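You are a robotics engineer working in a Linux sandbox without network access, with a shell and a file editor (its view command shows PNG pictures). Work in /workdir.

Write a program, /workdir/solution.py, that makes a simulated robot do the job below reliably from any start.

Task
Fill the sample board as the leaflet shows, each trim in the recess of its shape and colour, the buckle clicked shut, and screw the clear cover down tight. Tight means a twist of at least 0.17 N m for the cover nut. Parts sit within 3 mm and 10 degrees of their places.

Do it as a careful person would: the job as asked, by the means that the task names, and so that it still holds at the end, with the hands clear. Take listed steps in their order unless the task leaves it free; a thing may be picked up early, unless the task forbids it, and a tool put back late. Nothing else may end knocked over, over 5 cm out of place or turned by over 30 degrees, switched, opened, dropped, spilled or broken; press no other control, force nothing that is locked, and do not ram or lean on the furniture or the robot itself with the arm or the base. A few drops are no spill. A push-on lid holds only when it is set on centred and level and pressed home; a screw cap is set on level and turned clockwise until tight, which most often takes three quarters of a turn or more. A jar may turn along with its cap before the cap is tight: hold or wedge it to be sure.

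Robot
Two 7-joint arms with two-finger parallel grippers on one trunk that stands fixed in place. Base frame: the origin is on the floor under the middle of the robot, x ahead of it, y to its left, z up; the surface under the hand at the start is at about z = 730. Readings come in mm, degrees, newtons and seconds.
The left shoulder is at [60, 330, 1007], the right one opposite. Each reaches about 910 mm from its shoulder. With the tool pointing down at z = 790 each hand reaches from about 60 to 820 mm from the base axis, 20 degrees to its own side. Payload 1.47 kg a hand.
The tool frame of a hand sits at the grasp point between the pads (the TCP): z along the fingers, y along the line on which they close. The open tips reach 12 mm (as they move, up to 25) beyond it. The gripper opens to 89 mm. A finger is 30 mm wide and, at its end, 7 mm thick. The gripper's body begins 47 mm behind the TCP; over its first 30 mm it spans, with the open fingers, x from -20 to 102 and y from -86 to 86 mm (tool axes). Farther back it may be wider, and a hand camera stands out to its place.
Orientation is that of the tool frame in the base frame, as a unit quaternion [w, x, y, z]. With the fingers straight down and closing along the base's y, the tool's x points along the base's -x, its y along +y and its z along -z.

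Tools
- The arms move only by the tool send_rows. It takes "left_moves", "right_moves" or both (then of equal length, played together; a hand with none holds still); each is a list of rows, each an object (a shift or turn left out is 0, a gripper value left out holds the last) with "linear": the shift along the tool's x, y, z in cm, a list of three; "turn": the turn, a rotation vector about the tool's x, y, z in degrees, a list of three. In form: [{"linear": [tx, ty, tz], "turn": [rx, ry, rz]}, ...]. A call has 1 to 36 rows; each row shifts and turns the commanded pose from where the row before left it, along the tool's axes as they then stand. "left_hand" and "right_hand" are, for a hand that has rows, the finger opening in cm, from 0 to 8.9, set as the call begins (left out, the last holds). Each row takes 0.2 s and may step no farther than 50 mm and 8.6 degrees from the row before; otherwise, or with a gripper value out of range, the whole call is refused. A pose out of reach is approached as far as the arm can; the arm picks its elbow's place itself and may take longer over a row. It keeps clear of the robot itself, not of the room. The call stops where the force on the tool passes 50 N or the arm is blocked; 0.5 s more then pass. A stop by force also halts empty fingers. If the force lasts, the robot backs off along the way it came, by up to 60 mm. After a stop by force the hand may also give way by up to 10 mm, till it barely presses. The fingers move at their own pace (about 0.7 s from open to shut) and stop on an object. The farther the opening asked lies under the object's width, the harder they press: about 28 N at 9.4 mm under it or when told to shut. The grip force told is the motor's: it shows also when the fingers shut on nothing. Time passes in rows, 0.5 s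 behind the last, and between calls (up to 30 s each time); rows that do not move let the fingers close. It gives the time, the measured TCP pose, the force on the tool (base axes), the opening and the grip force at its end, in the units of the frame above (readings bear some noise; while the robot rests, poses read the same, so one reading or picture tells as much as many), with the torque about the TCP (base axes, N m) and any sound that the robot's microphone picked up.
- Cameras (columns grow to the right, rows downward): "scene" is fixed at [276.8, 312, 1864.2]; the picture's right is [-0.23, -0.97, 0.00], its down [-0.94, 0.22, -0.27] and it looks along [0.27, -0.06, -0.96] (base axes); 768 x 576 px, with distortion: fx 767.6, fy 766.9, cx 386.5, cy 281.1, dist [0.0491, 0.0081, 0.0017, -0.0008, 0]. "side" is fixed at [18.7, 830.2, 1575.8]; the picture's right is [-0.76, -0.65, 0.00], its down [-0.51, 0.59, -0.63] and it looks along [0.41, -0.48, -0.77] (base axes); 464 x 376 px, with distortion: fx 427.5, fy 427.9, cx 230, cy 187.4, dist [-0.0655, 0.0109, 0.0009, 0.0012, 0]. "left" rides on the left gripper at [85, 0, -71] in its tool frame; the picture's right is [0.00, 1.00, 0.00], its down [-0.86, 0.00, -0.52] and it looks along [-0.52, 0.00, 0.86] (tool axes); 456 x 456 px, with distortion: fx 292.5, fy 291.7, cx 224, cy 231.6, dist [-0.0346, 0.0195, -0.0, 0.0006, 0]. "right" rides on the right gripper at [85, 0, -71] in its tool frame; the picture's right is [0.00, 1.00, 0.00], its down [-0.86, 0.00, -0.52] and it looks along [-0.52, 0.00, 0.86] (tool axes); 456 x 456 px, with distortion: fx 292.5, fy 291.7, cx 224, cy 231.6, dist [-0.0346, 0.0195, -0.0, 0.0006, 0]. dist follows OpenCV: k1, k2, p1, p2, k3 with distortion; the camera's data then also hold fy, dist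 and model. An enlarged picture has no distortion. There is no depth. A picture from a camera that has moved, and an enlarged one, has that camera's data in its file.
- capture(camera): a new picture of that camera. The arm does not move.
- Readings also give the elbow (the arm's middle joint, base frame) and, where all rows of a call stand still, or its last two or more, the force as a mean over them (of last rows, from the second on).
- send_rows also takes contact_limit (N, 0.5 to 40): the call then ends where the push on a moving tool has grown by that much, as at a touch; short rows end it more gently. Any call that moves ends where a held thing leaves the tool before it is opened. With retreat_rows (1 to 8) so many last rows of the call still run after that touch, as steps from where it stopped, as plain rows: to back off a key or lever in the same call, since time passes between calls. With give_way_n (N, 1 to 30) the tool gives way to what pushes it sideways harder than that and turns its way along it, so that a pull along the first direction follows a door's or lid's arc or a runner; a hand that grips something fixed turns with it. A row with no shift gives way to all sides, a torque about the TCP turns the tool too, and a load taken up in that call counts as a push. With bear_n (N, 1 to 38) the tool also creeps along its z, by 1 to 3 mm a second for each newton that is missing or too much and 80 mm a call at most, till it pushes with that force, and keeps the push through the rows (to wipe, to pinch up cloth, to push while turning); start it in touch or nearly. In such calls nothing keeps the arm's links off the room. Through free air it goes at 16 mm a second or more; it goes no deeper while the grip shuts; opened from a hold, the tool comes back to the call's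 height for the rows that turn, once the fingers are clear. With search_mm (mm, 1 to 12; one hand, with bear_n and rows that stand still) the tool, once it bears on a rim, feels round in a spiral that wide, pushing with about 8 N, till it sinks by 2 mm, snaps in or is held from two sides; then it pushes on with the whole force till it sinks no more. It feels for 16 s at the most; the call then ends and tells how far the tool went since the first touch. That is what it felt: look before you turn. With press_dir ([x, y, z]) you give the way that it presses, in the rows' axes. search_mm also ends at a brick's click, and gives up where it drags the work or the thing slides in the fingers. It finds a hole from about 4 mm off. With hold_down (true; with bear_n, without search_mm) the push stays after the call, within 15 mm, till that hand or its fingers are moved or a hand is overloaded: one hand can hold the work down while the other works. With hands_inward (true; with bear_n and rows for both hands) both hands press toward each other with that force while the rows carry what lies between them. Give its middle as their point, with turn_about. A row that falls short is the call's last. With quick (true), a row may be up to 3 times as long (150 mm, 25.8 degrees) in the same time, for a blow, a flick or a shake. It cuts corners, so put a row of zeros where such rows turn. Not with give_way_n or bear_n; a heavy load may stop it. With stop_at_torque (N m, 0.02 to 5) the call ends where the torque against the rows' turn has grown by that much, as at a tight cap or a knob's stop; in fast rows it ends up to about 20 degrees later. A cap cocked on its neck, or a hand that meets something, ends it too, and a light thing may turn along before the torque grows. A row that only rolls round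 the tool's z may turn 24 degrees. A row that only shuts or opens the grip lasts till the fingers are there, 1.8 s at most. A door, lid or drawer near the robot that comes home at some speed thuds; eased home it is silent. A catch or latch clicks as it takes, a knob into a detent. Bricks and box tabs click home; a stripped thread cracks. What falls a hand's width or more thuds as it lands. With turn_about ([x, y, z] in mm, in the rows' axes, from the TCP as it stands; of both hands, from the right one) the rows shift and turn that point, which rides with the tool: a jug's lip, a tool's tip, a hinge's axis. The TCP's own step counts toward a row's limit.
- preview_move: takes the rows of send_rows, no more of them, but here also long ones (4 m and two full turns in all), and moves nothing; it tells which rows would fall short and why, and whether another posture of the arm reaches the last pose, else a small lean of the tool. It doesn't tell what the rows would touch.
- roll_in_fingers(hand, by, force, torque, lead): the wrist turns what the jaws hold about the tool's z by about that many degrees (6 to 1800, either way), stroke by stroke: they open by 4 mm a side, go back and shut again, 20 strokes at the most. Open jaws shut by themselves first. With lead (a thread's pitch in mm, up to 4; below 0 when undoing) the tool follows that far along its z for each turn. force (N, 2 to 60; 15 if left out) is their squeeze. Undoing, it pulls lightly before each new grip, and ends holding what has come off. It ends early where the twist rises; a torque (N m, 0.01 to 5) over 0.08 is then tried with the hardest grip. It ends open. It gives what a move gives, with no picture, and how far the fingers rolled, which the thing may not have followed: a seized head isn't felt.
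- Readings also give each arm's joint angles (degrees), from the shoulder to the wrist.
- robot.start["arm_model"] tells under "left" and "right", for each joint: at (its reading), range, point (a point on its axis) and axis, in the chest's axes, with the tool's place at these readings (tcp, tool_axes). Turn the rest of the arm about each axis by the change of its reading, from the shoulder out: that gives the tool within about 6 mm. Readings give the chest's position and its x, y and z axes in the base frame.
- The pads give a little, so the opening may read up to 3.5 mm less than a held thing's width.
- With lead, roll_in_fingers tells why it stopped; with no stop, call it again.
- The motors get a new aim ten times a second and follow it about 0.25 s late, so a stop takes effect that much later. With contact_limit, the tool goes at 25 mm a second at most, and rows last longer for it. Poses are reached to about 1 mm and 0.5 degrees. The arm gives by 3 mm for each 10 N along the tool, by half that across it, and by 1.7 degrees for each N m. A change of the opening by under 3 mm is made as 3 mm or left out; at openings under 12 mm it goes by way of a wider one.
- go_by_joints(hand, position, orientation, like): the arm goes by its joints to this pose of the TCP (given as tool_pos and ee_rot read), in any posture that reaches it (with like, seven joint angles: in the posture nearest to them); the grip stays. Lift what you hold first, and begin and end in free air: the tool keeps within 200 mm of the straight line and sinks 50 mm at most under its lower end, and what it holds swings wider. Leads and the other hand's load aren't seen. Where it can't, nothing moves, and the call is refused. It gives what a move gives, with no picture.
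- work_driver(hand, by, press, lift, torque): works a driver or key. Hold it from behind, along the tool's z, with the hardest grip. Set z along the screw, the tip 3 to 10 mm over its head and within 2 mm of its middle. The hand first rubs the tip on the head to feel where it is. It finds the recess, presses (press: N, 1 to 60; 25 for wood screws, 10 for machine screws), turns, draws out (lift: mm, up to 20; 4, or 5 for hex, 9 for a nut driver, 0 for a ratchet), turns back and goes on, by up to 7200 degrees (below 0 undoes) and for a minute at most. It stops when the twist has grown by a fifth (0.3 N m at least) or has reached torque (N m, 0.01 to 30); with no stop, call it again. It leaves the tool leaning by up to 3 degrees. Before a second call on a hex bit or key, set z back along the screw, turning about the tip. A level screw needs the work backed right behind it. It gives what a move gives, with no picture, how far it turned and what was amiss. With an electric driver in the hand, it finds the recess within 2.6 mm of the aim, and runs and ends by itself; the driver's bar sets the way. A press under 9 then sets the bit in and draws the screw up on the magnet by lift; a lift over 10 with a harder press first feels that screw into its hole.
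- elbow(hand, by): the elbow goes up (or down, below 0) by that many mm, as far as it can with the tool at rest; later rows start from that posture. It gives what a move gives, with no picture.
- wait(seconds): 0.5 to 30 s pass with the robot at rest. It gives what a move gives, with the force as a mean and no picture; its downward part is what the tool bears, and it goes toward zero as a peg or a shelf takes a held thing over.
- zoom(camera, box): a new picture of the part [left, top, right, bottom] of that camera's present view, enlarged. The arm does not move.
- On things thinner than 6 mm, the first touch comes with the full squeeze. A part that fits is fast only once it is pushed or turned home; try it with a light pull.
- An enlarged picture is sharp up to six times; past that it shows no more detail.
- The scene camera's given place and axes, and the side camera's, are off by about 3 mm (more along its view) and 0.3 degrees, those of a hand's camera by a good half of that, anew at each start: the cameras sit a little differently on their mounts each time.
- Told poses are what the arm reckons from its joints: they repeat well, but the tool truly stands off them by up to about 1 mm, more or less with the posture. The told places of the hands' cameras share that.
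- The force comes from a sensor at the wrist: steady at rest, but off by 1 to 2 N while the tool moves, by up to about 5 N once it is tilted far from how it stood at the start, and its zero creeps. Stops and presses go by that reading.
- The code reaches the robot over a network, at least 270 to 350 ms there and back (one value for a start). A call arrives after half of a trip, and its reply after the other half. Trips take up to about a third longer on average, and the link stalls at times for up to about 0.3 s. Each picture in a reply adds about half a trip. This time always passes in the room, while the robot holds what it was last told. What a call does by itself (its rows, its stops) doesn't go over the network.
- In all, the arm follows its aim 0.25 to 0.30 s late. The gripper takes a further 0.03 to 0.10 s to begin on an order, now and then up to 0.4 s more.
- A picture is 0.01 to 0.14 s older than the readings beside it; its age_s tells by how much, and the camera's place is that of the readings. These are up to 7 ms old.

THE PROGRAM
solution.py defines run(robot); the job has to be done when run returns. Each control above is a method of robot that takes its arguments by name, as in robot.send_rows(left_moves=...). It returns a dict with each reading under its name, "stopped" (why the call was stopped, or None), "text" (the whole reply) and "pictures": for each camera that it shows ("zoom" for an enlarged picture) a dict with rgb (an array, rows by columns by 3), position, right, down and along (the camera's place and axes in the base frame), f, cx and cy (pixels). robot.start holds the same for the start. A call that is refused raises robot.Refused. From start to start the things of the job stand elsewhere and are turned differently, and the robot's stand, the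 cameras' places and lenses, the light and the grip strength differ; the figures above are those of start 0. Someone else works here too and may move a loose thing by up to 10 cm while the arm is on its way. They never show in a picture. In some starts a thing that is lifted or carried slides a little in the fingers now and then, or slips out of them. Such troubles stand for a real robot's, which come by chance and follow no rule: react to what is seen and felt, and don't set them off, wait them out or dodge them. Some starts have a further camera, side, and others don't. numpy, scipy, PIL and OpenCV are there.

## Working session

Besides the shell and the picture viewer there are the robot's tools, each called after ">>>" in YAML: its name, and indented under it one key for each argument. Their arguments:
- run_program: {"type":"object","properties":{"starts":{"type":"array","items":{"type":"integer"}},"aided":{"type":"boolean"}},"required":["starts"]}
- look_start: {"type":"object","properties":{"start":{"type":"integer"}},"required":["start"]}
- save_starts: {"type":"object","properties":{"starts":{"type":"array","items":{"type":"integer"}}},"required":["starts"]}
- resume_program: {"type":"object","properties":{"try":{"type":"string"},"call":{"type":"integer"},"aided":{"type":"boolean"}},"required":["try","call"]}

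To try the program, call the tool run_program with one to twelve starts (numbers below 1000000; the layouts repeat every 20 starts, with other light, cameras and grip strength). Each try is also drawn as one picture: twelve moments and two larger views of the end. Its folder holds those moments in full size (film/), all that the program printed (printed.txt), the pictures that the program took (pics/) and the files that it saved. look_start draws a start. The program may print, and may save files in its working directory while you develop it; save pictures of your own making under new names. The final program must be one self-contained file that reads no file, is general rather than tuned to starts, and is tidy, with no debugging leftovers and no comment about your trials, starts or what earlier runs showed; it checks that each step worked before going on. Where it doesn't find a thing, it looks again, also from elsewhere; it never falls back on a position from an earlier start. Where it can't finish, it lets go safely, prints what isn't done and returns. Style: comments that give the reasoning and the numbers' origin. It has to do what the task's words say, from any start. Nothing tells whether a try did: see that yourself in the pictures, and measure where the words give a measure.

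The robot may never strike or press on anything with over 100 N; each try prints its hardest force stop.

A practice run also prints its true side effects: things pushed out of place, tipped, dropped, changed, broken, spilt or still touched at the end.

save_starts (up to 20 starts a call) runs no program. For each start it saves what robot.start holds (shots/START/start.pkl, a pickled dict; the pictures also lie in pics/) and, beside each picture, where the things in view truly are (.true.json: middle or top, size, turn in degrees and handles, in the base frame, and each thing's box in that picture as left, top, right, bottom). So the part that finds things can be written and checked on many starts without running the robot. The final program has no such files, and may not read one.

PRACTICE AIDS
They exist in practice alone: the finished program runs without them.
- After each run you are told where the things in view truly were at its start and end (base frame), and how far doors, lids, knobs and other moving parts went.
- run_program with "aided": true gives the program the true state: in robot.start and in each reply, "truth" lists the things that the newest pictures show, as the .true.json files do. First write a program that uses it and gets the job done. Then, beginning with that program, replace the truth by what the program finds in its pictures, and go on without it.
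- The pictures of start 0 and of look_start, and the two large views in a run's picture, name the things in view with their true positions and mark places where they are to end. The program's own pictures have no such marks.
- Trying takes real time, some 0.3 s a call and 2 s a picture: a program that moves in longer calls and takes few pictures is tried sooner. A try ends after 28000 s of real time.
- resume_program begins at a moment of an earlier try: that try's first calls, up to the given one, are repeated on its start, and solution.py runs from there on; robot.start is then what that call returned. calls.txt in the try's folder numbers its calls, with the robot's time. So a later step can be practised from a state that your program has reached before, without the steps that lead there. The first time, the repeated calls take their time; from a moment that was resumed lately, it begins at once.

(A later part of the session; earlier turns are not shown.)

```bash
cd /workdir && cat src/d_arm.py
```

```text
# ---------------------------------------------------------------- the arms

TABLE_Z = 730.0         # from the task's text
DOWN = turn(y=180)      # the tool with its fingers straight down
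WIDE_OPEN = 88.7
SQUEEZE = 12.0          # the full grip comes at 9.4 mm under a thing's width
RELEASE = 7.0           # the jaws let go by opening this much


def tip_reach(gap):
    """How far the finger tips stand beyond the TCP; they swing on an arc."""
    return np.interp(gap, (0, 15, 25, 35, 45, 55, 70, WIDE_OPEN),
                     (23.9, 25.0, 24.8, 24.3, 23.1, 21.6, 18.4, 12.2))


def finger_solids(gap, margin=0.0):
    """Plate, rib and links of both fingers in the tool's frame."""
    tip, inner, outer = tip_reach(gap) + margin, gap / 2 - margin, gap / 2 + margin
    plate = box((-15.5 - margin, 15.5 + margin), (inner, outer + 7.6), (tip - 42, tip))
    rib = box((-8 - margin, 8 + margin), (inner, outer + 13), (tip - 42, tip - 8))
    links = np.vstack([box((-15, 15), (inner - 2, outer + 22), (tip - 40,)),
                       box((-15, 15), (max(inner - 25, 0), max(outer + 25, 62)), (-47,))])
    return [solid * (1, side, 1) for solid in (plate, rib, links) for side in (1, -1)]


@cache
def hand_points(gap):
    """Points spread through the hand and wrist, in the tool's frame."""
    tip, pad = tip_reach(gap), gap / 2
    blocks = [(3, (-15.5, 15.5), (pad, pad + 7.6), (tip - 9, tip)),             # finger tip
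              (6, (-15.5, 15.5), (pad, pad + 13), (tip - 40, tip - 9)),         # finger
              (10, (-15, 15), (pad, max(pad + 25, 62)), (-47, tip - 40)),       # links
              (15, (-28, 28), (0, 55), (-82, -47)),                             # body
              (15, (70, 112), (0, 17), (-105, -62)),                            # camera
              (30, (-56, 70), (0, 55), (-330, -82))]                            # wrist
    points = np.vstack([box(*(np.linspace(low, high, int((high - low) / step) + 2) for low, high in spans))
                        for step, *spans in blocks])
    return np.vstack([points, points * (1, -1, 1)])


def open_finger_tips():
    """The rubber pads and the plates behind them when the hand is wide open."""
    solids = []
    for half, end, faces in ((15.0, 10.8, (44.8, 47.3)), (15.55, 12.2, (47.0, 52.2))):
        solid = prism(rounded(-half, half, -25, end, 3.6), *faces)[:, [0, 2, 1]]
        solids += [solid, solid * (1, -1, 1)]
    return Shape(solids)


def tip_edges(view, shape, pose):
    points, normals = visible_edges(view, shape, pose, spacing=0.7)
    near_the_end = points[:, 2] > -3    # farther up, the rib and the links break the outline
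    return points[near_the_end], normals[near_the_end]


def told_pose(picture):
    pose = shift(*(picture["position"] - np.array([0, 0, TABLE_Z])))
    axes = np.column_stack([picture["right"], picture["down"], picture["along"]])
    pose[:3, :3] = Rotation.from_matrix(axes).as_matrix()
    return pose


class Camera:
    """Takes enlarged pictures only, since they come without distortion."""

    def __init__(self, robot, name):
        picture = robot.start["pictures"][name]
        self.robot, self.name = robot, name
        self.whole = View(picture["rgb"], told_pose(picture), picture["f"],
                          (picture["cx"], picture["cy"]))
        self.error = np.eye(4)      # its true pose in the frame of the told one

    def window(self, left, top, right, bottom):
        reply = self.robot.zoom(camera=self.name, box=[int(left), int(top), int(right), int(bottom)])
        picture = reply["pictures"]["zoom"]
        self.whole.pose = told_pose(picture)
        return View(picture["rgb"], self.whole.pose @ self.error, picture["f"],
                    (picture["cx"], picture["cy"]), self.whole.table)

    def look(self, point, radius):
        """A picture of the ball round a point."""
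        size = self.whole.size
        share = np.clip(2 * radius / max(self.whole.pixel_size(point), 0.1) / size.min(), 1 / 6, 1)
        half = np.floor(size * share / 2)
        middle = np.clip(np.rint(self.whole.project(point)), half, size - half)
        return self.window(*(middle - half), *(middle + half))

    def overview(self, times):
        """Everything in view, pieced together from times x times overlapping pictures."""
        size, focal, centre = self.whole.size, self.whole.focal * times, self.whole.centre * times
        rgb = np.zeros((*size[::-1] * times, 3), np.uint8)
        for place in np.array(list(np.ndindex(times, times))):
            tile = self.window(*np.maximum(place * size / times - 2, 0),
                               *np.minimum((place + 1) * size / times + 2, size))
            scale = focal / tile.focal
            cv2.warpAffine(tile.rgb, np.c_[scale * np.eye(2), centre - scale * tile.centre],
                           rgb.shape[1::-1], rgb, borderMode=cv2.BORDER_TRANSPARENT)
        view = View(rgb, tile.pose, focal, centre, self.whole.table)
        view.blind = ~rgb.any(2)
        return view


class Linkage:
    """An arm's joints, from the model that the robot gives."""

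    def __init__(self, start, side):
        model, chest = start["arm_model"][side], np.subtract(start["chest position"], (0, 0, TABLE_Z))
        self.readings, self.range = np.array(model["at"]), np.array(model["range"])
        self.points = model["point"] + chest
        self.axes = model["axis"] / norm(model["axis"], axis=1, keepdims=True)
        self.tool = shift(*(model["tcp"] + chest))
        self.tool[:3, :3] = np.transpose(model["tool_axes"])
        self.shoulder = self.points[0, :2]

    def forward(self, joints):
        """The tool's pose, and a point on each joint's axis with that axis."""
        moved, points, axes = np.eye(4), [], []
        for point, axis, angle in zip(self.points, self.axes, joints - self.readings):
            points.append(apply(moved, point))
            axes.append(moved[:3, :3] @ axis)
            moved = moved @ shift(*point) @ turn(*axis * angle) @ shift(*-point)
        return moved @ self.tool, np.array(points), np.array(axes)

    def polar(self, tool):
        """Bearing and distance from the shoulder, height, the wrist's roll and two leans."""
        away = tool[:2, 3] - self.shoulder
        local = turn(z=-bearing(away)) @ tool @ DOWN
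        axis = np.cross((0, 0, 1), local[:3, 2])
        lean = axis / (norm(axis) + 1e-9) * tilt_of(local)
        roll = yaw_of(turn(*-lean) @ local) % 360
        return np.array([bearing(away), norm(away), tool[2, 3], roll, *lean[:2]])

    def from_polar(self, heading, distance, z, roll, lean_x=0.0, lean_y=0.0):
        return (level(*self.shoulder, z, heading) @ shift(distance) @ turn(lean_x, lean_y)
                @ turn(z=roll) @ DOWN)

    def posture(self, tool, spare=6.0):
        """Joint angles for a pose with the elbow up and no joint at its stop, or None."""
        heading, _, _, roll = self.polar(tool)[:4]
        sign = np.sign(self.axes[0, 2])
        low, high = self.range[:, 0] + spare, self.range[:, 1] - spare
        low[3], low[5] = 24, 8      # keep off the stretched elbow and the straight wrist
        joints = np.clip([sign * heading, 30, 0, 100, 0, 70, sign * (180 - roll)], low, high)
        for _ in range(15):
            reached, points, axes = self.forward(joints)
            # A radian of error weighs as much as 300 mm.
            miss = np.r_[tool[:3, 3] - reached[:3, 3], 300 * np.radians(rotation_of(tool @ inv(reached)))]
            if norm(miss) < 0.5:
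                return joints
            rates = np.c_[np.cross(axes, reached[:3, 3] - points), 300 * axes].T * (1, 1, 0, 1, 1, 1, 1)
            step = np.degrees(rates.T @ np.linalg.solve(rates @ rates.T + 100 * np.eye(6), miss))
            joints = np.clip(joints + step * min(1, 30 / abs(step).max()), low, high)
        return None


# What a hand holds, its pose in the tool's frame, and its width between the jaws.
Hold = namedtuple("Hold", "thing pose width")


class Arm:
    """One arm with its hand and camera."""

    def __init__(self, robot, side):
        self.robot, self.side = robot, side
        self.linkage, self.camera = Linkage(robot.start, side), Camera(robot, side)
        self.sounds = ""
        self.read(robot.start)
        self.aim = self.pose        # the commanded pose, on which rows build
        self.mount = inv(self.pose) @ self.camera.whole.pose
        # At rest the hand hangs beside the trunk, out of the other's way and the cameras' view.
        self.rest = self.linkage.from_polar(70 if side == "left" else -70, 330, 320, 180)
        self.hold = None

    def read(self, reply):
        w, x, y, z = reply[self.side + "_ee_rot"]
        self.pose = shift(*np.subtract(reply[self.side + "_tool_pos"], (0, 0, TABLE_Z)))
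        self.pose[:3, :3] = Rotation.from_quat([x, y, z, w]).as_matrix()
        self.gap = reply[self.side + "_finger_gap"]
        self.force = np.array(reply[self.side + "_wrist_force"])
        self.moment = np.array(reply[self.side + "_moment"])
        self.joints = np.array(reply[self.side + "_joint angles"])
        self.stopped = reply.get("stopped")
        self.sounds += "".join(line for line in reply["text"].splitlines() if line.startswith("heard"))
        return reply

    def look(self, point=None, radius=None):
        self.camera.whole.pose = self.pose @ self.mount @ self.camera.error
        view = self.camera.overview(2) if point is None else self.camera.look(point, radius)
        self.pose = self.camera.whole.pose @ inv(self.mount)
        body = box((-38, 38), (-55, 55), (-60, -45))
        view.blind |= view.mask(apply(self.pose, solid) for solid in finger_solids(self.gap, 0.8) + [body])
        return view

    def calibrate(self):
        """Find how the camera sits on its mount from how it sees the open fingers."""
        self.camera.error = np.eye(4)
        views = [self.look(apply(self.pose, (0, y, 3)), 27) for y in (45, -45)]
        for view in views:
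            view.pose, view.blind = self.mount, np.zeros_like(view.blind)
        tips, axes = open_finger_tips(), self.mount[:3, :3]
        # The told place is off by up to 4 mm across the view and twice that along it.
        guesses = itertools.product((-2.5, 0, 2.5), (-2.5, 0, 2.5), (-4, 0, 4))
        fit = best_of(refine(views, tips, shift(*axes @ guess), (5, 5, 5, 0, 0, 0), 1.5, axes, tip_edges)
                      for guess in guesses)
        fit = refine(views, tips, fit.pose, (5, 5, 5, 0, 0, 0.3), 0.5, axes, tip_edges)
        self.camera.error = inv(fit.pose @ self.mount) @ self.mount
        return fit.support

    def true_up(self, views, board):
        """The fingers fix the lines of sight only at their tips.  Tilt the camera about these
        until two opposite views, the second from where the hand stands, agree on the board."""
        for _ in range(3):
            first, second = (refine([view], BOARD, board, (9, 9, 1, 0, 0, 3)).pose for view in views)
            x, y, _ = np.degrees((first - second)[:3, 3] @ self.pose[:3, :3] / 2 / views[1].pose[2, 3])
            from_tips = shift(z=-8) @ self.mount @ self.camera.error
            change = inv(from_tips) @ turn(-y, x) @ from_tips
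            self.camera.error = self.camera.error @ change
            for view in views:
                view.pose = view.pose @ change

    def reaches(self, tool):
        """Whether the hand gets to a pose, and 50 mm above it, with the wrist off its stop."""
        return (15 < self.linkage.polar(tool)[3] < 345
                and all(self.linkage.posture(shift(z=z) @ tool) is not None for z in (50, 0)))

    def over(self, pose, height, roll=180):
        """The tool straight down, so high over a pose."""
        heading, distance, z = self.linkage.polar(shift(*pose[:3, 3]) @ DOWN)[:3]
        return self.linkage.from_polar(heading, distance, z + height, roll)

    def has_handy(self, spot):
        return 280 < norm(spot - self.linkage.shoulder) < 660

    def send(self, poses, gap=None, **options):
        """One call of rows through these poses.  True unless it was stopped."""
        steps = [inv(last) @ pose for last, pose in zip([self.aim] + poses, poses)]
        options[self.side + "_moves"] = [{"linear": (step[:3, 3] / 10).tolist(),
                                          "turn": rotation_of(step).tolist()} for step in steps]
        if gap is not None:
            options[self.side + "_hand"] = float(np.clip(gap / 10, 0, 8.9))
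        stopped = self.read(self.robot.send_rows(**options))["stopped"]
        if stopped or norm((self.pose - poses[-1])[:3, 3]) > 5:
            self.aim = self.pose
        else:
            # Reckoning drifts over long ways while the arm dithers by 0.3 mm round its
            # aim, so the reading is trusted the more, the farther the hand has gone.
            trust = min(0.2 + norm(poses[-1][:3, 3] - self.aim[:3, 3]) / 300, 0.7)
            self.aim = between(poses[-1], self.pose, trust)
        return not stopped

    def move(self, *goals, pace=40.0, **options):
        """Straight through some poses, by pace mm and 8 degrees a row at most."""
        poses, last = [], self.aim
        for goal in goals:
            change = inv(last) @ goal
            count = int(max(norm(change[:3, 3]) / pace, norm(rotation_of(change)) / 8)) + 1
            poses += [between(last, goal, k / count) for k in range(1, count + 1)]
            last = goal
        return all(self.send(poses[k:k + 36], **options) for k in range(0, len(poses), 36))

    def rise(self, height, **options):
        return self.move(shift(z=height) @ self.aim, **options)

    def roll(self, angle, pace=20.0, **options):
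        """Turn about the fingers' axis, clockwise as seen from above."""
        count = int(abs(angle) / pace - 0.01) + 1
        return self.send([self.aim @ turn(z=angle * k / count) for k in range(1, count + 1)], **options)

    def grip(self, gap):
        self.send([self.aim], gap)

    def has_hold(self):
        """Pads that give read up to 3.5 mm short; empty jaws close by 12 mm more."""
        return self.hold is not None and abs(self.gap - self.hold.width) < 4

    def bringing(self, pose):
        """The tool's pose that brings the held thing to a pose."""
        return pose @ inv(self.hold.pose)

    def carried(self):
        return self.pose @ self.hold.pose

    def release(self):
        self.hold.thing.pose, width, self.hold = self.carried(), self.hold.width, None
        self.grip(width + RELEASE)

    def raise_elbow(self):
        """Left to itself the elbow sags sideways over many moves."""
        if abs(np.prod(np.sin(np.radians(self.joints[1:3])))) > 0.4:
            self.read(self.robot.elbow(hand=self.side, by=300))

    def wound_up(self):
        """Whether the elbow has gone the wrong way round the shoulder's upright axis."""
        return abs(self.joints[0]) > 150

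    def unfold(self, goal):
        """Go by joints, into the posture that all plans reckon with."""
        x, y, z, w = Rotation.from_matrix(goal[:3, :3]).as_quat().tolist()
        self.read(self.robot.go_by_joints(
            hand=self.side, position=(goal[:3, 3] + (0, 0, TABLE_Z)).tolist(),
            orientation=[w, x, y, z], like=self.linkage.posture(goal).tolist()))
        self.aim = goal

    def set_out(self, goal):
        """Swing from the rest toward a goal by joints: rows would wind the shoulder to its stop."""
        first, last = self.linkage.polar(self.rest), self.linkage.polar(goal)
        last = np.r_[last[0], np.clip(last[1], 380, 540), first[2:]]
        for place in np.linspace(first, last, int(abs(last[0] - first[0]) / 70) + 2)[1:]:
            self.unfold(self.linkage.from_polar(*place))

    def route(self, first, last):
        """Poses on an arc round the shoulder, on which the wrist does not pass its stop."""
        ends = self.linkage.polar(first), self.linkage.polar(last)
        count = int((abs(ends[1] - ends[0]) / (6, 70, 70, 14, 14, 14)).max()) + 2
        return [self.linkage.from_polar(*place) for place in np.linspace(*ends, count)]
```

```bash
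cd /workdir && cat src/e_bench.py
```

```text
# ---------------------------------------------------------------- the bench

class Thing:
    """A loose thing: what it looks like, where it lies and where on the board it belongs."""

    def __init__(self, name, shape, colour, seat):
        self.name, self.shape, self.colour, self.seat = name, shape, colour, seat
        self.pose = None
        self.placed = False     # it is on its seat and goes along with the board
        self.done = False       # and is clicked shut or screwed tight, if it has to be
        self.not_at = []        # where a close look did not find it
        self.setbacks = 0

    def lose(self, why="is not where it was"):
        """Give up the place where it was thought to be."""
        self.not_at.append(self.middle)
        self.pose, self.placed, self.done = None, False, False
        raise Setback(f"the {self.name} {why}")

    @property
    def middle(self):
        return apply(self.pose, self.shape.middle)

    @property
    def solids(self):
        return [apply(self.pose, solid) for solid in self.shape.solids]

    @property
    def points(self):
        return apply(self.pose, self.shape.points)

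    @property
    def floor(self):
        return self.points[:, 2].min()

    @property
    def top(self):
        return self.points[:, 2].max()

    def overlaps(self, other):
        return depth_inside(hull(other.points), self.points).max() > 0


def hide(view, solids, margin=1.5):
    """Rule out what is already explained in a picture."""
    for solid in solids:
        pixels = grown(view.project(solid), margin / max(view.pixel_size(solid[0]), 0.02))
        fill(view.blind.view(np.uint8), pixels)


def railed(rack):
    """The part of a rack that may bear rails: they keep 15 mm from its long sides."""
    middle, sides, angle = cv2.minAreaRect(np.float32(rack))
    return cv2.boxPoints((middle, [max(side - 34 * (side == min(sides)), 1) for side in sides], angle))


class Bench:
    """What lies where on the table."""

    def __init__(self):
        self.chart = Chart(np.array([550, 100]), (430, 830))    # all that the arms can reach
        self.trims = [Thing(*trim) for trim in trims()]
        self.socket = next(trim for trim in self.trims if trim.shape is SOCKET)
        self.plug = Thing("buckle plug", PLUG, "black", self.socket.seat @ PLUG_HOME)
        self.cover = Thing("cover", COVER, "black", shift(z=POST_TOP))
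        self.nuts = [Thing(f"{which} cover nut", NUT, "yellow", shift(*stud, POST_TOP + COVER_THICK))
                     for which, stud in zip(("far", "near"), STUDS)]
        self.parts = self.trims + [self.plug] + self.nuts
        self.board, self.racks, self.cover_came_from = None, [], None
        self.bare, self.clutter = self.chart.blank() > 0, self.chart.blank()

    def recheck(self, view):
        """Forget all that a picture does not show in its old place."""
        def stays(shape, pose):
            return refine([view], shape, pose, (0.3, 0.3, 0, 0, 0, 0.3), 1.0).support > 0.6

        self.racks, self.bare = [], self.chart.blank() > 0
        if self.board is not None and not stays(BOARD, self.board):
            self.board = None
        for thing in self.known():
            if not thing.placed and not stays(thing.shape, thing.pose):
                thing.pose = None

    def known(self, without=None):
        return [thing for thing in self.parts + [self.cover]
                if thing.pose is not None and thing is not without]

    def move_board(self, pose):
        self.board = pose
        for thing in self.parts + [self.cover]:
            if thing.placed:
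                thing.pose = pose @ thing.seat

    def over_board(self, point):
        return (abs(apply(inv(self.board), point)[:2]) < BOARD_HALF).all()

    def covered(self):
        return self.cover.pose is not None and any(map(self.over_board, apply(self.cover.pose, PANE)))

    def floor_at(self, point):
        if self.over_board(point):
            return POST_TOP + COVER_THICK if self.cover.placed else BOARD_TOP
        return RAIL_TOP if any(depth_inside(rack, point) > 0 for rack in self.racks) else 0.0

    def survey(self, view):
        """Look in a picture for all that has no place yet."""
        chart = self.chart
        paints, seen = chart.paints(view, CHART_HEIGHT)
        if self.board is None:
            board = find_board(view, chart, paints)
            if board is None:
                return
            self.move_board(board)
        if self.cover.pose is None:
            self.cover.pose = find_cover(view, chart, paints, self.over_board)
        self.racks += [grown(chart.low + outline[:, 0], 2) for outline in large_areas(paints["wood"])]
        flats = self.racks + [apply(self.board, BOARD.points)]
        if self.cover.pose is not None:
            flats.append(self.cover.points)
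        table = cv2.drawContours(chart.blank(), large_areas(paints["table"]), -1, 1, cv2.FILLED)
        self.bare |= table * paints["table"] + widen(chart.draw(flats), 12) > 0
        self.find_parts(view, paints)
        self.bare |= widen(seen & ~chart.paints(view, CHART_HEIGHT)[1], 4) > 0
        self.guess_clutter()

    def find_parts(self, view, paints):
        """Toggles first, as they may stand on the others, then from large to small."""
        hide(view, [solid for part in self.known(self.cover) for solid in part.solids])
        # The recesses and the leaflet bear pictures of the trims.  The first are known
        # by their places; the others lie more than 30 mm from any bare table.
        recesses = [apply(self.board, trim.seat[:3, 3]) for trim in self.trims]
        astray = cv2.distanceTransform(np.uint8(~self.bare), cv2.DIST_L2, 3) > 30
        missing = [part for part in self.parts if part.pose is None]
        for part in sorted(missing, key=lambda part: (part.shape is not TOGGLE, -part.shape.radius)):
            likely, half_width = [], min(part.shape.widths) / 2
            for middle, radius in patches(self.chart, paints[part.colour]):
                if radius > 0.6 * half_width and not self.chart.read(astray, middle):
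                    likely += match_outline(view, part.shape, part.colour, middle, abs(radius - half_width) + 6,
                                            self.floor_at(np.append(middle, 0)), recesses + part.not_at)
            fit = best_of(confirm([view], part.shape, rough, (5, 5, 0, 0, 0, 10)) for rough in likeliest(likely))
            part.pose = fit.pose if fit.support > 0.45 else None
            if part.pose is not None:
                hide(view, part.solids)
        for part, under in itertools.product(missing, self.known(self.cover)):
            if (part.shape is TOGGLE and part.pose is not None and under.shape is not TOGGLE
                    and part.overlaps(under)):
                part.pose = along_sight(view, part.pose, part.middle, under.top - part.floor)

    def guess_clutter(self):
        """Take whatever else hides the table for a thing that is the taller the wider it is.

        The leaflet rises by less than 2.5 mm for each mm behind its foot, to under 290 mm.
        """
        behind_the_edge = np.cumsum(widen(self.bare, -10), axis=1) > 0
        other = widen(widen(~self.bare & behind_the_edge, -4), 4)
        inward = cv2.distanceTransform(np.uint8(other), cv2.DIST_L2, 3)
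        self.clutter = other * np.minimum(30 + 2.5 * inward, 290)

    def heights(self, without=None):
        """How high things stand over each cell of the chart."""
        solids = [solid for thing in self.known(without) for solid in thing.solids]
        if self.cover in self.known(without):
            solids.append(apply(self.cover.pose, KNOB.points))
        if self.board is not None:
            solids += [apply(self.board, solid) for solid in BOARD.solids]
        for rack in self.racks:
            # Round a thing that lies between the rails, the rack is only as high as its floor.
            on_it = without in self.known() and depth_inside(rack, without.middle) > 0
            top = without.floor if on_it else RAIL_TOP
            solids += [at_height(rack, min(top, RACK_TOP)), at_height(railed(rack), min(top, RAIL_TOP))]
        image = self.chart.blank()
        for solid in sorted(solids, key=lambda solid: solid[:, 2].max()):
            fill(image, self.chart.cells(solid), solid[:, 2].max())
        return np.maximum(image, self.clutter)

    def headroom(self, heights, points):
        return (points[:, 2] - self.chart.read(heights, points)).min()

    def free_spots(self, thing):
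        """Places on the bare table with room for the open fingers, near and roomy ones first."""
        free = np.uint8(self.bare & (self.heights(thing) <= 0))
        room = cv2.distanceTransform(free, cv2.DIST_L2, 3)[::25, ::25].ravel()
        spots = self.chart.places[::25, ::25].reshape(-1, 2)
        cost = norm(spots - thing.middle[:2], axis=1) - 10 * np.minimum(room, 60)
        return [spots[k] for k in np.argsort(cost) if room[k] > 35]


# ---------------------------------------------------------------- planning

# One carry: the tool's pose at the grasp, what the jaws span, how wide they open for it
# and the pose in which the thing is put down.
Carry = namedtuple("Carry", "arm thing tool width gap goal")

SWING = 75      # near enough to a quarter turn for a toggle or nut to rock upright by itself


def overturned(thing):
    return thing.shape.round and tilt_of(thing.pose) > 45


def tool_over(thing, heading, width, free, lean=0.0, slide=0.0):
    """The tool astride a thing, with its lowest corner so far above the thing's floor."""
    # A leaning pad holds by its lower corner, whose middle moves out by 0.38 mm a degree.
    tool = (level(*apply(thing.pose, thing.shape.handle)[:2], 0, heading) @ DOWN @ turn(y=-lean)
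            @ shift(-0.38 * lean - slide, 0, -tip_reach(width)))
    corners = apply(tool, box((-14, 14), (0,), (tip_reach(width),)))
    return shift(z=thing.floor + free - corners[:, 2].min()) @ tool


def grasps(thing):
    """Ways to take a thing, as (cost, tool, width, kind)."""
    shape = thing.shape
    if overturned(thing) and tilt_of(thing.pose) < 135:
        first, angles = bearing(-thing.pose[:3, 2]), [0, 180]
        uprighting = [first]
    else:
        first = yaw_of(thing.pose)
        angles = range(0, 360, 15 if shape.round else 180 if shape is PLUG else 90)
        uprighting = angles if overturned(thing) else []
    for heading in uprighting:
        # Its foot must stand 7 mm out beside the fingers, to touch down first after the swing.
        tool = tool_over(thing, heading, shape.widths[0], 1.5, 5)
        slide = -22.5 - apply(inv(tool), thing.points)[:, 0].min()
        yield -10, tool_over(thing, heading, shape.widths[0], 1.5, 5, slide), shape.widths[0], "swing"
    rises = [rise for rise in (0, 1.5, 4.5, 11.5) if shape.free + rise <= thing.top - thing.floor - 2.4] or [0]
    for angle, lean, slide, higher in itertools.product(angles, (0, 15, -15, 30, -30), (0, 7, -7), rises):
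        across = 0 if shape.round else angle // 90 % 2
        free = 1.5 if overturned(thing) else max(shape.free - 4, 1.5) if lean else shape.free
        tool = tool_over(thing, first + angle, shape.widths[across], free + higher, lean, slide)
        cost = abs(lean) / 5 + abs(slide) / 5 + higher + across
        yield cost, tool, shape.widths[across], "leaning" if lean else "upright"


def squared(shape, held):
    """A thing's pose in the tool's frame once the jaws have centred and aligned it."""
    if shape.round:
        axis = held[:3, 2]
        wanted = axis * (1, 0, 1)
    else:
        axis = held[:3, np.argmax(abs(held[1, :3]))]
        wanted = axis * (0, 1, 0)
    middle = apply(held, shape.handle)
    held = shift(*middle) @ turn(*np.degrees(np.cross(axis, wanted / norm(wanted)))) @ shift(*-middle) @ held
    sides = apply(held, shape.points)[:, 1]
    return shift(y=-(sides.min() + sides.max()) / 2) @ held


class Planner:
    """Chooses the next carry.  One arm, the fitter, works on the board; the other only fetches."""

    def __init__(self, bench, fitter, helper):
        self.bench, self.fitter, self.helper = bench, fitter, helper

    def next_carry(self, thing, goal):
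        """The carry that takes a thing to its goal, or else one that prepares for it."""
        bench = self.bench
        loose = sorted((other for other in bench.known(thing) if other in bench.parts and not other.placed),
                       key=lambda other: norm(other.middle - thing.middle))
        in_the_way = [other for other in loose if bench.over_board(other.middle)
                      or (other.overlaps(thing) and other.top > thing.top)]
        neighbours = [other for other in loose if norm(other.middle - thing.middle) < 80]
        plans = itertools.chain(*map(self.aside, in_the_way), self.direct(thing, goal),
                                self.aside(thing), *map(self.aside, neighbours))
        return next(plans, None) or thing.lose("is where no hand can get at it")

    def clear_grasps(self, thing):
        """The grasps for which there is room, the plainest first."""
        heights, found = self.bench.heights(thing), []
        for extra_cost, margin, opening in ((0, 7, 12), (1, 4, 10), (3, 2, 6)):
            widened = widen(heights, margin)
            for cost, tool, width, kind in grasps(thing):
                if self.bench.headroom(widened, apply(tool, hand_points(width + opening))) > 0.2:
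                    found.append((cost + extra_cost, tool, width, width + opening, kind))
        return [grasp[1:] for grasp in sorted(found, key=lambda grasp: grasp[0])]

    def direct(self, thing, goal):
        if tilt_of(thing.pose) > 12:
            return
        heights = widen(self.bench.heights(thing), 2)
        for tool, width, gap, kind in self.clear_grasps(thing):
            if kind == "upright" and self.fitter.reaches(tool):
                held = squared(thing.shape, inv(tool) @ thing.pose)
                for end in [goal, goal @ turn(z=180)] if thing.shape.round else [goal]:
                    # Finger tips may come down on the board; the trim then falls the last bit.
                    hand = apply(end @ inv(held), hand_points(width + RELEASE))
                    if self.fitter.reaches(end @ inv(held)) and self.bench.headroom(heights, hand) > -3.5:
                        yield Carry(self.fitter, thing, tool, width, gap, end)

    def aside(self, thing):
        """Carries to a free spot from which the fitter can take the thing as it likes."""
        bench, shape = self.bench, thing.shape
        heights = widen(bench.heights(thing), 8)
        spots = [spot for spot in bench.free_spots(thing) if self.fitter.has_handy(spot)]
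        for (tool, width, gap, kind), arm in itertools.product(self.clear_grasps(thing),
                                                            (self.fitter, self.helper)):
            if not arm.reaches(tool):
                continue
            held = squared(shape, inv(tool) @ thing.pose)
            if overturned(thing):
                stance = turn(z=-yaw_of(tool)) @ tool @ turn(y=SWING * (kind == "swing")) @ held
            else:
                stance = turn(z=-yaw_of(inv(held)))
            stance = shift(*-apply(stance, shape.middle)[:2], -apply(stance, shape.points)[:, 2].min()) @ stance
            for spot, roll in itertools.product(list(filter(arm.has_handy, spots))[:40],
                                                (135, 225, 90, 270, 180)):
                end = level(*spot, 0, bearing(spot - arm.linkage.shoulder) + roll) @ stance
                hand = apply(end @ inv(held), hand_points(width + RELEASE))
                if bench.headroom(heights, hand) > -3.5 and arm.reaches(end @ inv(held)):
                    yield Carry(arm, thing, tool, width, gap, end)
```

```bash
cd /workdir && cat src/f_handler.py
```

```text
# ---------------------------------------------------------------- handling

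class Handler:
    """Looks for things, takes them up and puts them down."""

    def __init__(self, robot):
        self.arms = [Arm(robot, side) for side in ("left", "right")]
        self.cameras = [Camera(robot, name) for name in ("scene", "side")
                        if name in robot.start["pictures"]]
        self.bench = Bench()
        self.ready = False

    @property
    def fitter(self):
        return self.arms[0]

    def get_ready(self):
        for arm in self.arms:
            plain = arm.calibrate() > 0.85
            arm.unfold(arm.rest)
            if not plain:
                arm.calibrate()     # now against another background
        self.survey()
        self.arms.sort(key=lambda arm: norm(self.bench.board[:2, 3] - arm.linkage.shoulder))
        # The board, measured by the hand, shows how far the scene camera's told pose is off.
        scene, as_told = self.cameras[0], self.bench.board
        self.fitter.true_up(self.measure_board(), self.bench.board)
        scene.error = inv(scene.whole.pose) @ self.bench.board @ inv(as_told) @ scene.whole.pose @ scene.error
        for thing in self.bench.known():
            thing.pose = None
        self.ready = True

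    def overviews(self):
        """Pictures of the table: from the fixed cameras, then from each hand as it sweeps round."""
        for camera in self.cameras:
            yield camera.overview(3)
        for arm in self.arms:
            inward = -np.sign(arm.linkage.shoulder[1])
            for heading, distance in ((-20, 400), (15, 330), (50, 400), (35, 580), (5, 560)):
                self.travel(arm, arm.linkage.from_polar(inward * heading, distance, 230, 180), WIDE_OPEN)
                yield arm.look()

    def survey(self, wanted=None):
        """See what has moved, and go on looking until the board and a wanted thing are found."""
        bench = self.bench
        self.stand_back()
        for count, view in enumerate(self.overviews()):
            if count == 0:
                bench.recheck(view)
            bench.survey(view)
            if bench.board is None:
                continue
            if wanted in bench.trims and wanted.pose is None:
                # From afar, a trim in its own recess looks much like the picture printed there.
                seat = bench.board @ wanted.seat
                if all(norm((place - seat[:3, 3])[:2]) > 3 for place in wanted.not_at):
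                    wanted.pose = seat
            if wanted is None or wanted.pose is not None:
                return
        if bench.board is None:
            raise Setback("the board is nowhere to be seen")
        wanted.not_at.clear()
        raise Setback(f"the {wanted.name} is nowhere to be seen")

    def stand_back(self, but=None):
        for arm in self.arms:
            if arm is not but and apart(arm.aim, arm.rest) > 10:
                try:
                    self.pass_over(arm, arm.rest)
                finally:
                    if arm.pose[2, 3] > 200:
                        arm.unfold(arm.rest)

    def travel(self, arm, goal, gap=None):
        self.stand_back(but=None if arm.wound_up() and not arm.hold and apart(arm.aim, goal) > 150 else arm)
        if apart(arm.aim, arm.rest) < 10:
            with suppress(arm.robot.Refused):
                arm.set_out(goal)
        self.pass_over(arm, goal, gap)
        arm.raise_elbow()

    def pass_over(self, arm, goal, gap=None):
        """Go to a pose with 12 mm to spare over all things, and no higher, in case the load slips."""
        heights = widen(self.bench.heights(arm.hold and arm.hold.thing), 12)
        outline = np.vstack([hand_points(round(arm.gap)), hand_points(round(gap or arm.gap))])
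        if arm.hold:
            outline = np.vstack([outline, apply(arm.hold.pose, arm.hold.thing.shape.points)])
        route = arm.route(arm.aim, goal)
        # Each stretch is tried at five places, and both its ends rise to what it needs.
        needs = np.array([max(pose[2, 3] + 12 - self.bench.headroom(heights, apply(pose, outline))
                              for pose in (between(first, last, share) for share in np.linspace(0, 1, 5)))
                          for first, last in zip(route, route[1:])])
        needs = np.maximum(np.r_[needs[0], needs], np.r_[needs, needs[-1]])
        arch = np.minimum(np.maximum.accumulate(needs), np.maximum.accumulate(needs[::-1])[::-1])
        route = [shift(z=max(z - pose[2, 3], 0)) @ pose for pose, z in zip(route, arch)]
        if gap is not None and route[0][2, 3] > arm.aim[2, 3] + 8:
            arm.move(route.pop(0))      # the fingers must not move while they are down among things
        if not arm.move(*route, goal, gap=gap) or norm((inv(goal) @ arm.pose)[:3, 3]) > 6:
            self.feel_hold(arm)
            raise Setback(f"the {arm.side} hand did not get where it should")

    def hover(self, arm, tool):
        """A pose 45 mm back along the fingers, or higher where things stand in the way."""
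        pose = tool @ shift(z=-45)
        room = self.bench.headroom(widen(self.bench.heights(), 10), apply(pose, hand_points(round(arm.gap))))
        return shift(z=max(8 - room, 0)) @ pose

    def two_views(self, arm, tool, point, radius, gap=None, leaving=False):
        """Pictures of a place from two rolls of the wrist, 70 degrees apart, which give depth."""
        aside = tool @ turn(z=70 if arm.linkage.polar(tool)[3] > 180 else -70)
        views = []
        for pose in (tool, aside) if leaving else (aside, tool):
            self.travel(arm, self.hover(arm, pose), gap)
            views.append(arm.look(point, radius))
        return views

    def wide_views(self, pose, height):
        """Pictures of a large thing from two opposite sides, in which the camera's tilt cancels."""
        arm, views = self.fitter, []
        for roll in (270, 90) if arm.linkage.polar(arm.aim)[3] > 180 else (90, 270):
            self.travel(arm, arm.over(pose, height, roll), WIDE_OPEN)
            views.append(arm.look())
        return views

    def measure_board(self):
        board = shift(z=-self.bench.board[2, 3]) @ self.bench.board
        views = self.wide_views(board, 190)
        fits = [refine_around([view], BOARD, board, 12, (9, 9, 1, 0, 0, 3), 3.0) for view in views]
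        if min(fit.support for fit in fits) < 0.55:
            raise Setback("the board is not where it was")
        self.bench.move_board(between(fits[0].pose, fits[1].pose, 0.5))
        return views

    def track_board(self, views):
        """The board lies loose, so its recesses are measured anew next to each piece of work."""
        masks = [view.blind.copy() for view in views]
        solids = [solid for part in self.bench.known(self.bench.cover) for solid in part.solids]
        if self.fitter.hold:
            solids += [apply(self.fitter.carried(), solid) for solid in self.fitter.hold.thing.shape.solids]
        for view in views:
            hide(view, solids, 0.3)
        fit = refine_around(views, BOARD, self.bench.board, 5, (3, 3, 0.3, 0, 0, 1), 1.5, recess_edges)
        for view, mask in zip(views, masks):
            view.blind = mask
        if fit.support < 0.45:
            raise Setback("the board is not where it was")
        self.bench.move_board(fit.pose)

    def locate(self, views, thing):
        """Find a thing's exact pose in two pictures, near where it is thought to lie."""
        shape = thing.shape
        for view in views:
            hide(view, [solid for other in self.bench.known(thing) for solid in other.solids
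                        if other.top > thing.middle[2] and other in self.bench.parts])
        fit = find_nearby(views, shape, thing.colour, thing.pose)
        # The picture on a recess's floor may pass for a thing, but for one that is sunk in the board.
        lowest = BOARD_TOP - RECESS_DEPTH if self.bench.over_board(fit.pose[:3, 3]) else 0
        if fit.support < 0.52 or apply(fit.pose, shape.points)[:, 2].min() < lowest - 3:
            thing.lose()
        thing.pose = fit.pose
        if shape is TOGGLE and not overturned(thing):
            thing.pose = cross_hole(views, thing.pose)

    def take(self, carry):
        arm, thing = carry.arm, carry.thing
        shape = KNOB if thing.shape is COVER else thing.shape
        height = np.ptp(apply(thing.pose, shape.points)[:, 2])
        self.travel(arm, shift(z=height + 8) @ carry.tool, carry.gap)
        arm.move(carry.tool, pace=4, contact_limit=4)
        if arm.pose[2, 3] > carry.tool[2, 3] + 2.5:
            raise Setback(f"the fingers met something beside the {thing.name}")
        view = arm.look(apply(thing.pose, shape.middle), shape.radius + 6)
        fit = refine_around([view], shape, thing.pose, 2, (3, 3, 0.2, 0, 0, 0 if shape.round else 3), 1.0)
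        if fit.support < 0.35:
            thing.lose()
        arm.grip(carry.width - SQUEEZE)
        if arm.gap < carry.width - 4:
            thing.lose()
        arm.hold = Hold(thing, squared(shape, inv(arm.pose) @ fit.pose), carry.width)
        thing.not_at.clear()
        arm.rise(15, pace=8)
        self.feel_hold(arm)

    def feel_hold(self, arm):
        if arm.hold and not arm.has_hold():
            raise Setback(f"the {arm.hold.thing.name} has slipped")

    def see_hold(self, arm):
        """Measure how the held thing sits; gives the picture."""
        shape = arm.hold.thing.shape
        if shape is COVER:
            view = arm.look()
            fit = fit_held_cover(view, arm.pose, arm.carried())
        else:
            view = arm.look(apply(arm.carried(), shape.middle), shape.radius + 8)
            view.blind[:] = False
            fit = fit_held_part(view, arm.pose, arm.carried(), shape, arm.gap)
        self.feel_hold(arm)
        if fit.support < 0.4:
            raise Setback(f"the {arm.hold.thing.name} has slid in the fingers")
        arm.hold = arm.hold._replace(pose=inv(arm.pose) @ fit.pose)
        return view

    def lower(self, arm, pose, above=6.0, push=3.0):
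        """Bring the held thing down to a pose, the last few mm slowly; tell how high it stops."""
        if arm.aim[2, 3] < arm.bringing(pose)[2, 3] + above - 1:
            arm.rise(2.5)
        arm.move(shift(z=above) @ arm.bringing(pose), pace=5, contact_limit=6)
        self.feel_hold(arm)
        arm.move(shift(z=-2.5) @ arm.bringing(pose), pace=1, contact_limit=push)
        self.feel_hold(arm)
        return arm.carried()[2, 3] - pose[2, 3]

    def ease_in(self, pose, step, slack, **how):
        """Lower the held thing into its place, and a step aside if it lands on the rim.

        The jaws centre it, so it is likeliest off along the pads.
        """
        for nudge in ((0, 0), (-1, 0), (1, 0), (0, 1), (0, -1), (-2, 0), (2, 0), (0, 0)):
            if self.lower(self.fitter, shift(*self.fitter.aim[:2, :2] @ nudge * step) @ pose, **how) < slack:
                return True
        return False

    def put_aside(self, carry):
        arm = carry.arm
        self.travel(arm, shift(z=15) @ arm.bringing(carry.goal))
        self.lower(arm, carry.goal)
        arm.release()
        arm.rise(30)
        rest = 90 * round(tilt_of(carry.goal) / 90)
        carry.thing.pose = carry.thing.shape.resting(
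            *carry.thing.middle[:2], 0, bearing(carry.goal[:3, 2]) if rest else yaw_of(carry.goal), rest)

    def fetch(self, thing, seat):
        """Get a thing into the fitter's hand, held so that it can go to a place on the board.

        Gives that place, turned half round if this suits the wrist better and looks the same.
        """
        planner = Planner(self.bench, *self.arms)
        for _ in range(10):
            plan = planner.next_carry(thing, self.bench.board @ seat)
            self.locate(self.two_views(plan.arm, plan.tool, plan.thing.middle,
                                       plan.thing.shape.radius + 20, plan.gap), plan.thing)
            carry = planner.next_carry(thing, self.bench.board @ seat)
            if (carry.arm, carry.thing) != (plan.arm, plan.thing):
                continue    # each hand grasps only what its own camera has measured
            self.take(carry)
            if self.bench.over_board(carry.goal[:3, 3]):
                return inv(self.bench.board) @ carry.goal
            self.put_aside(carry)
        raise Setback(f"the {thing.name} could not be got ready")

    def empty_hands(self):
        """Put what a hand still holds back where it came from."""
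        for arm in self.arms:
            if arm.hold is None:
                continue
            thing = arm.hold.thing
            if arm.gap > arm.hold.width - SQUEEZE + 3:
                with suppress(Setback):
                    self.pass_over(arm, shift(z=20) @ arm.bringing(thing.pose))
                    arm.rise(-25, pace=2, contact_limit=3)
                arm.grip(arm.gap + RELEASE)
            arm.hold = thing.pose = None
```

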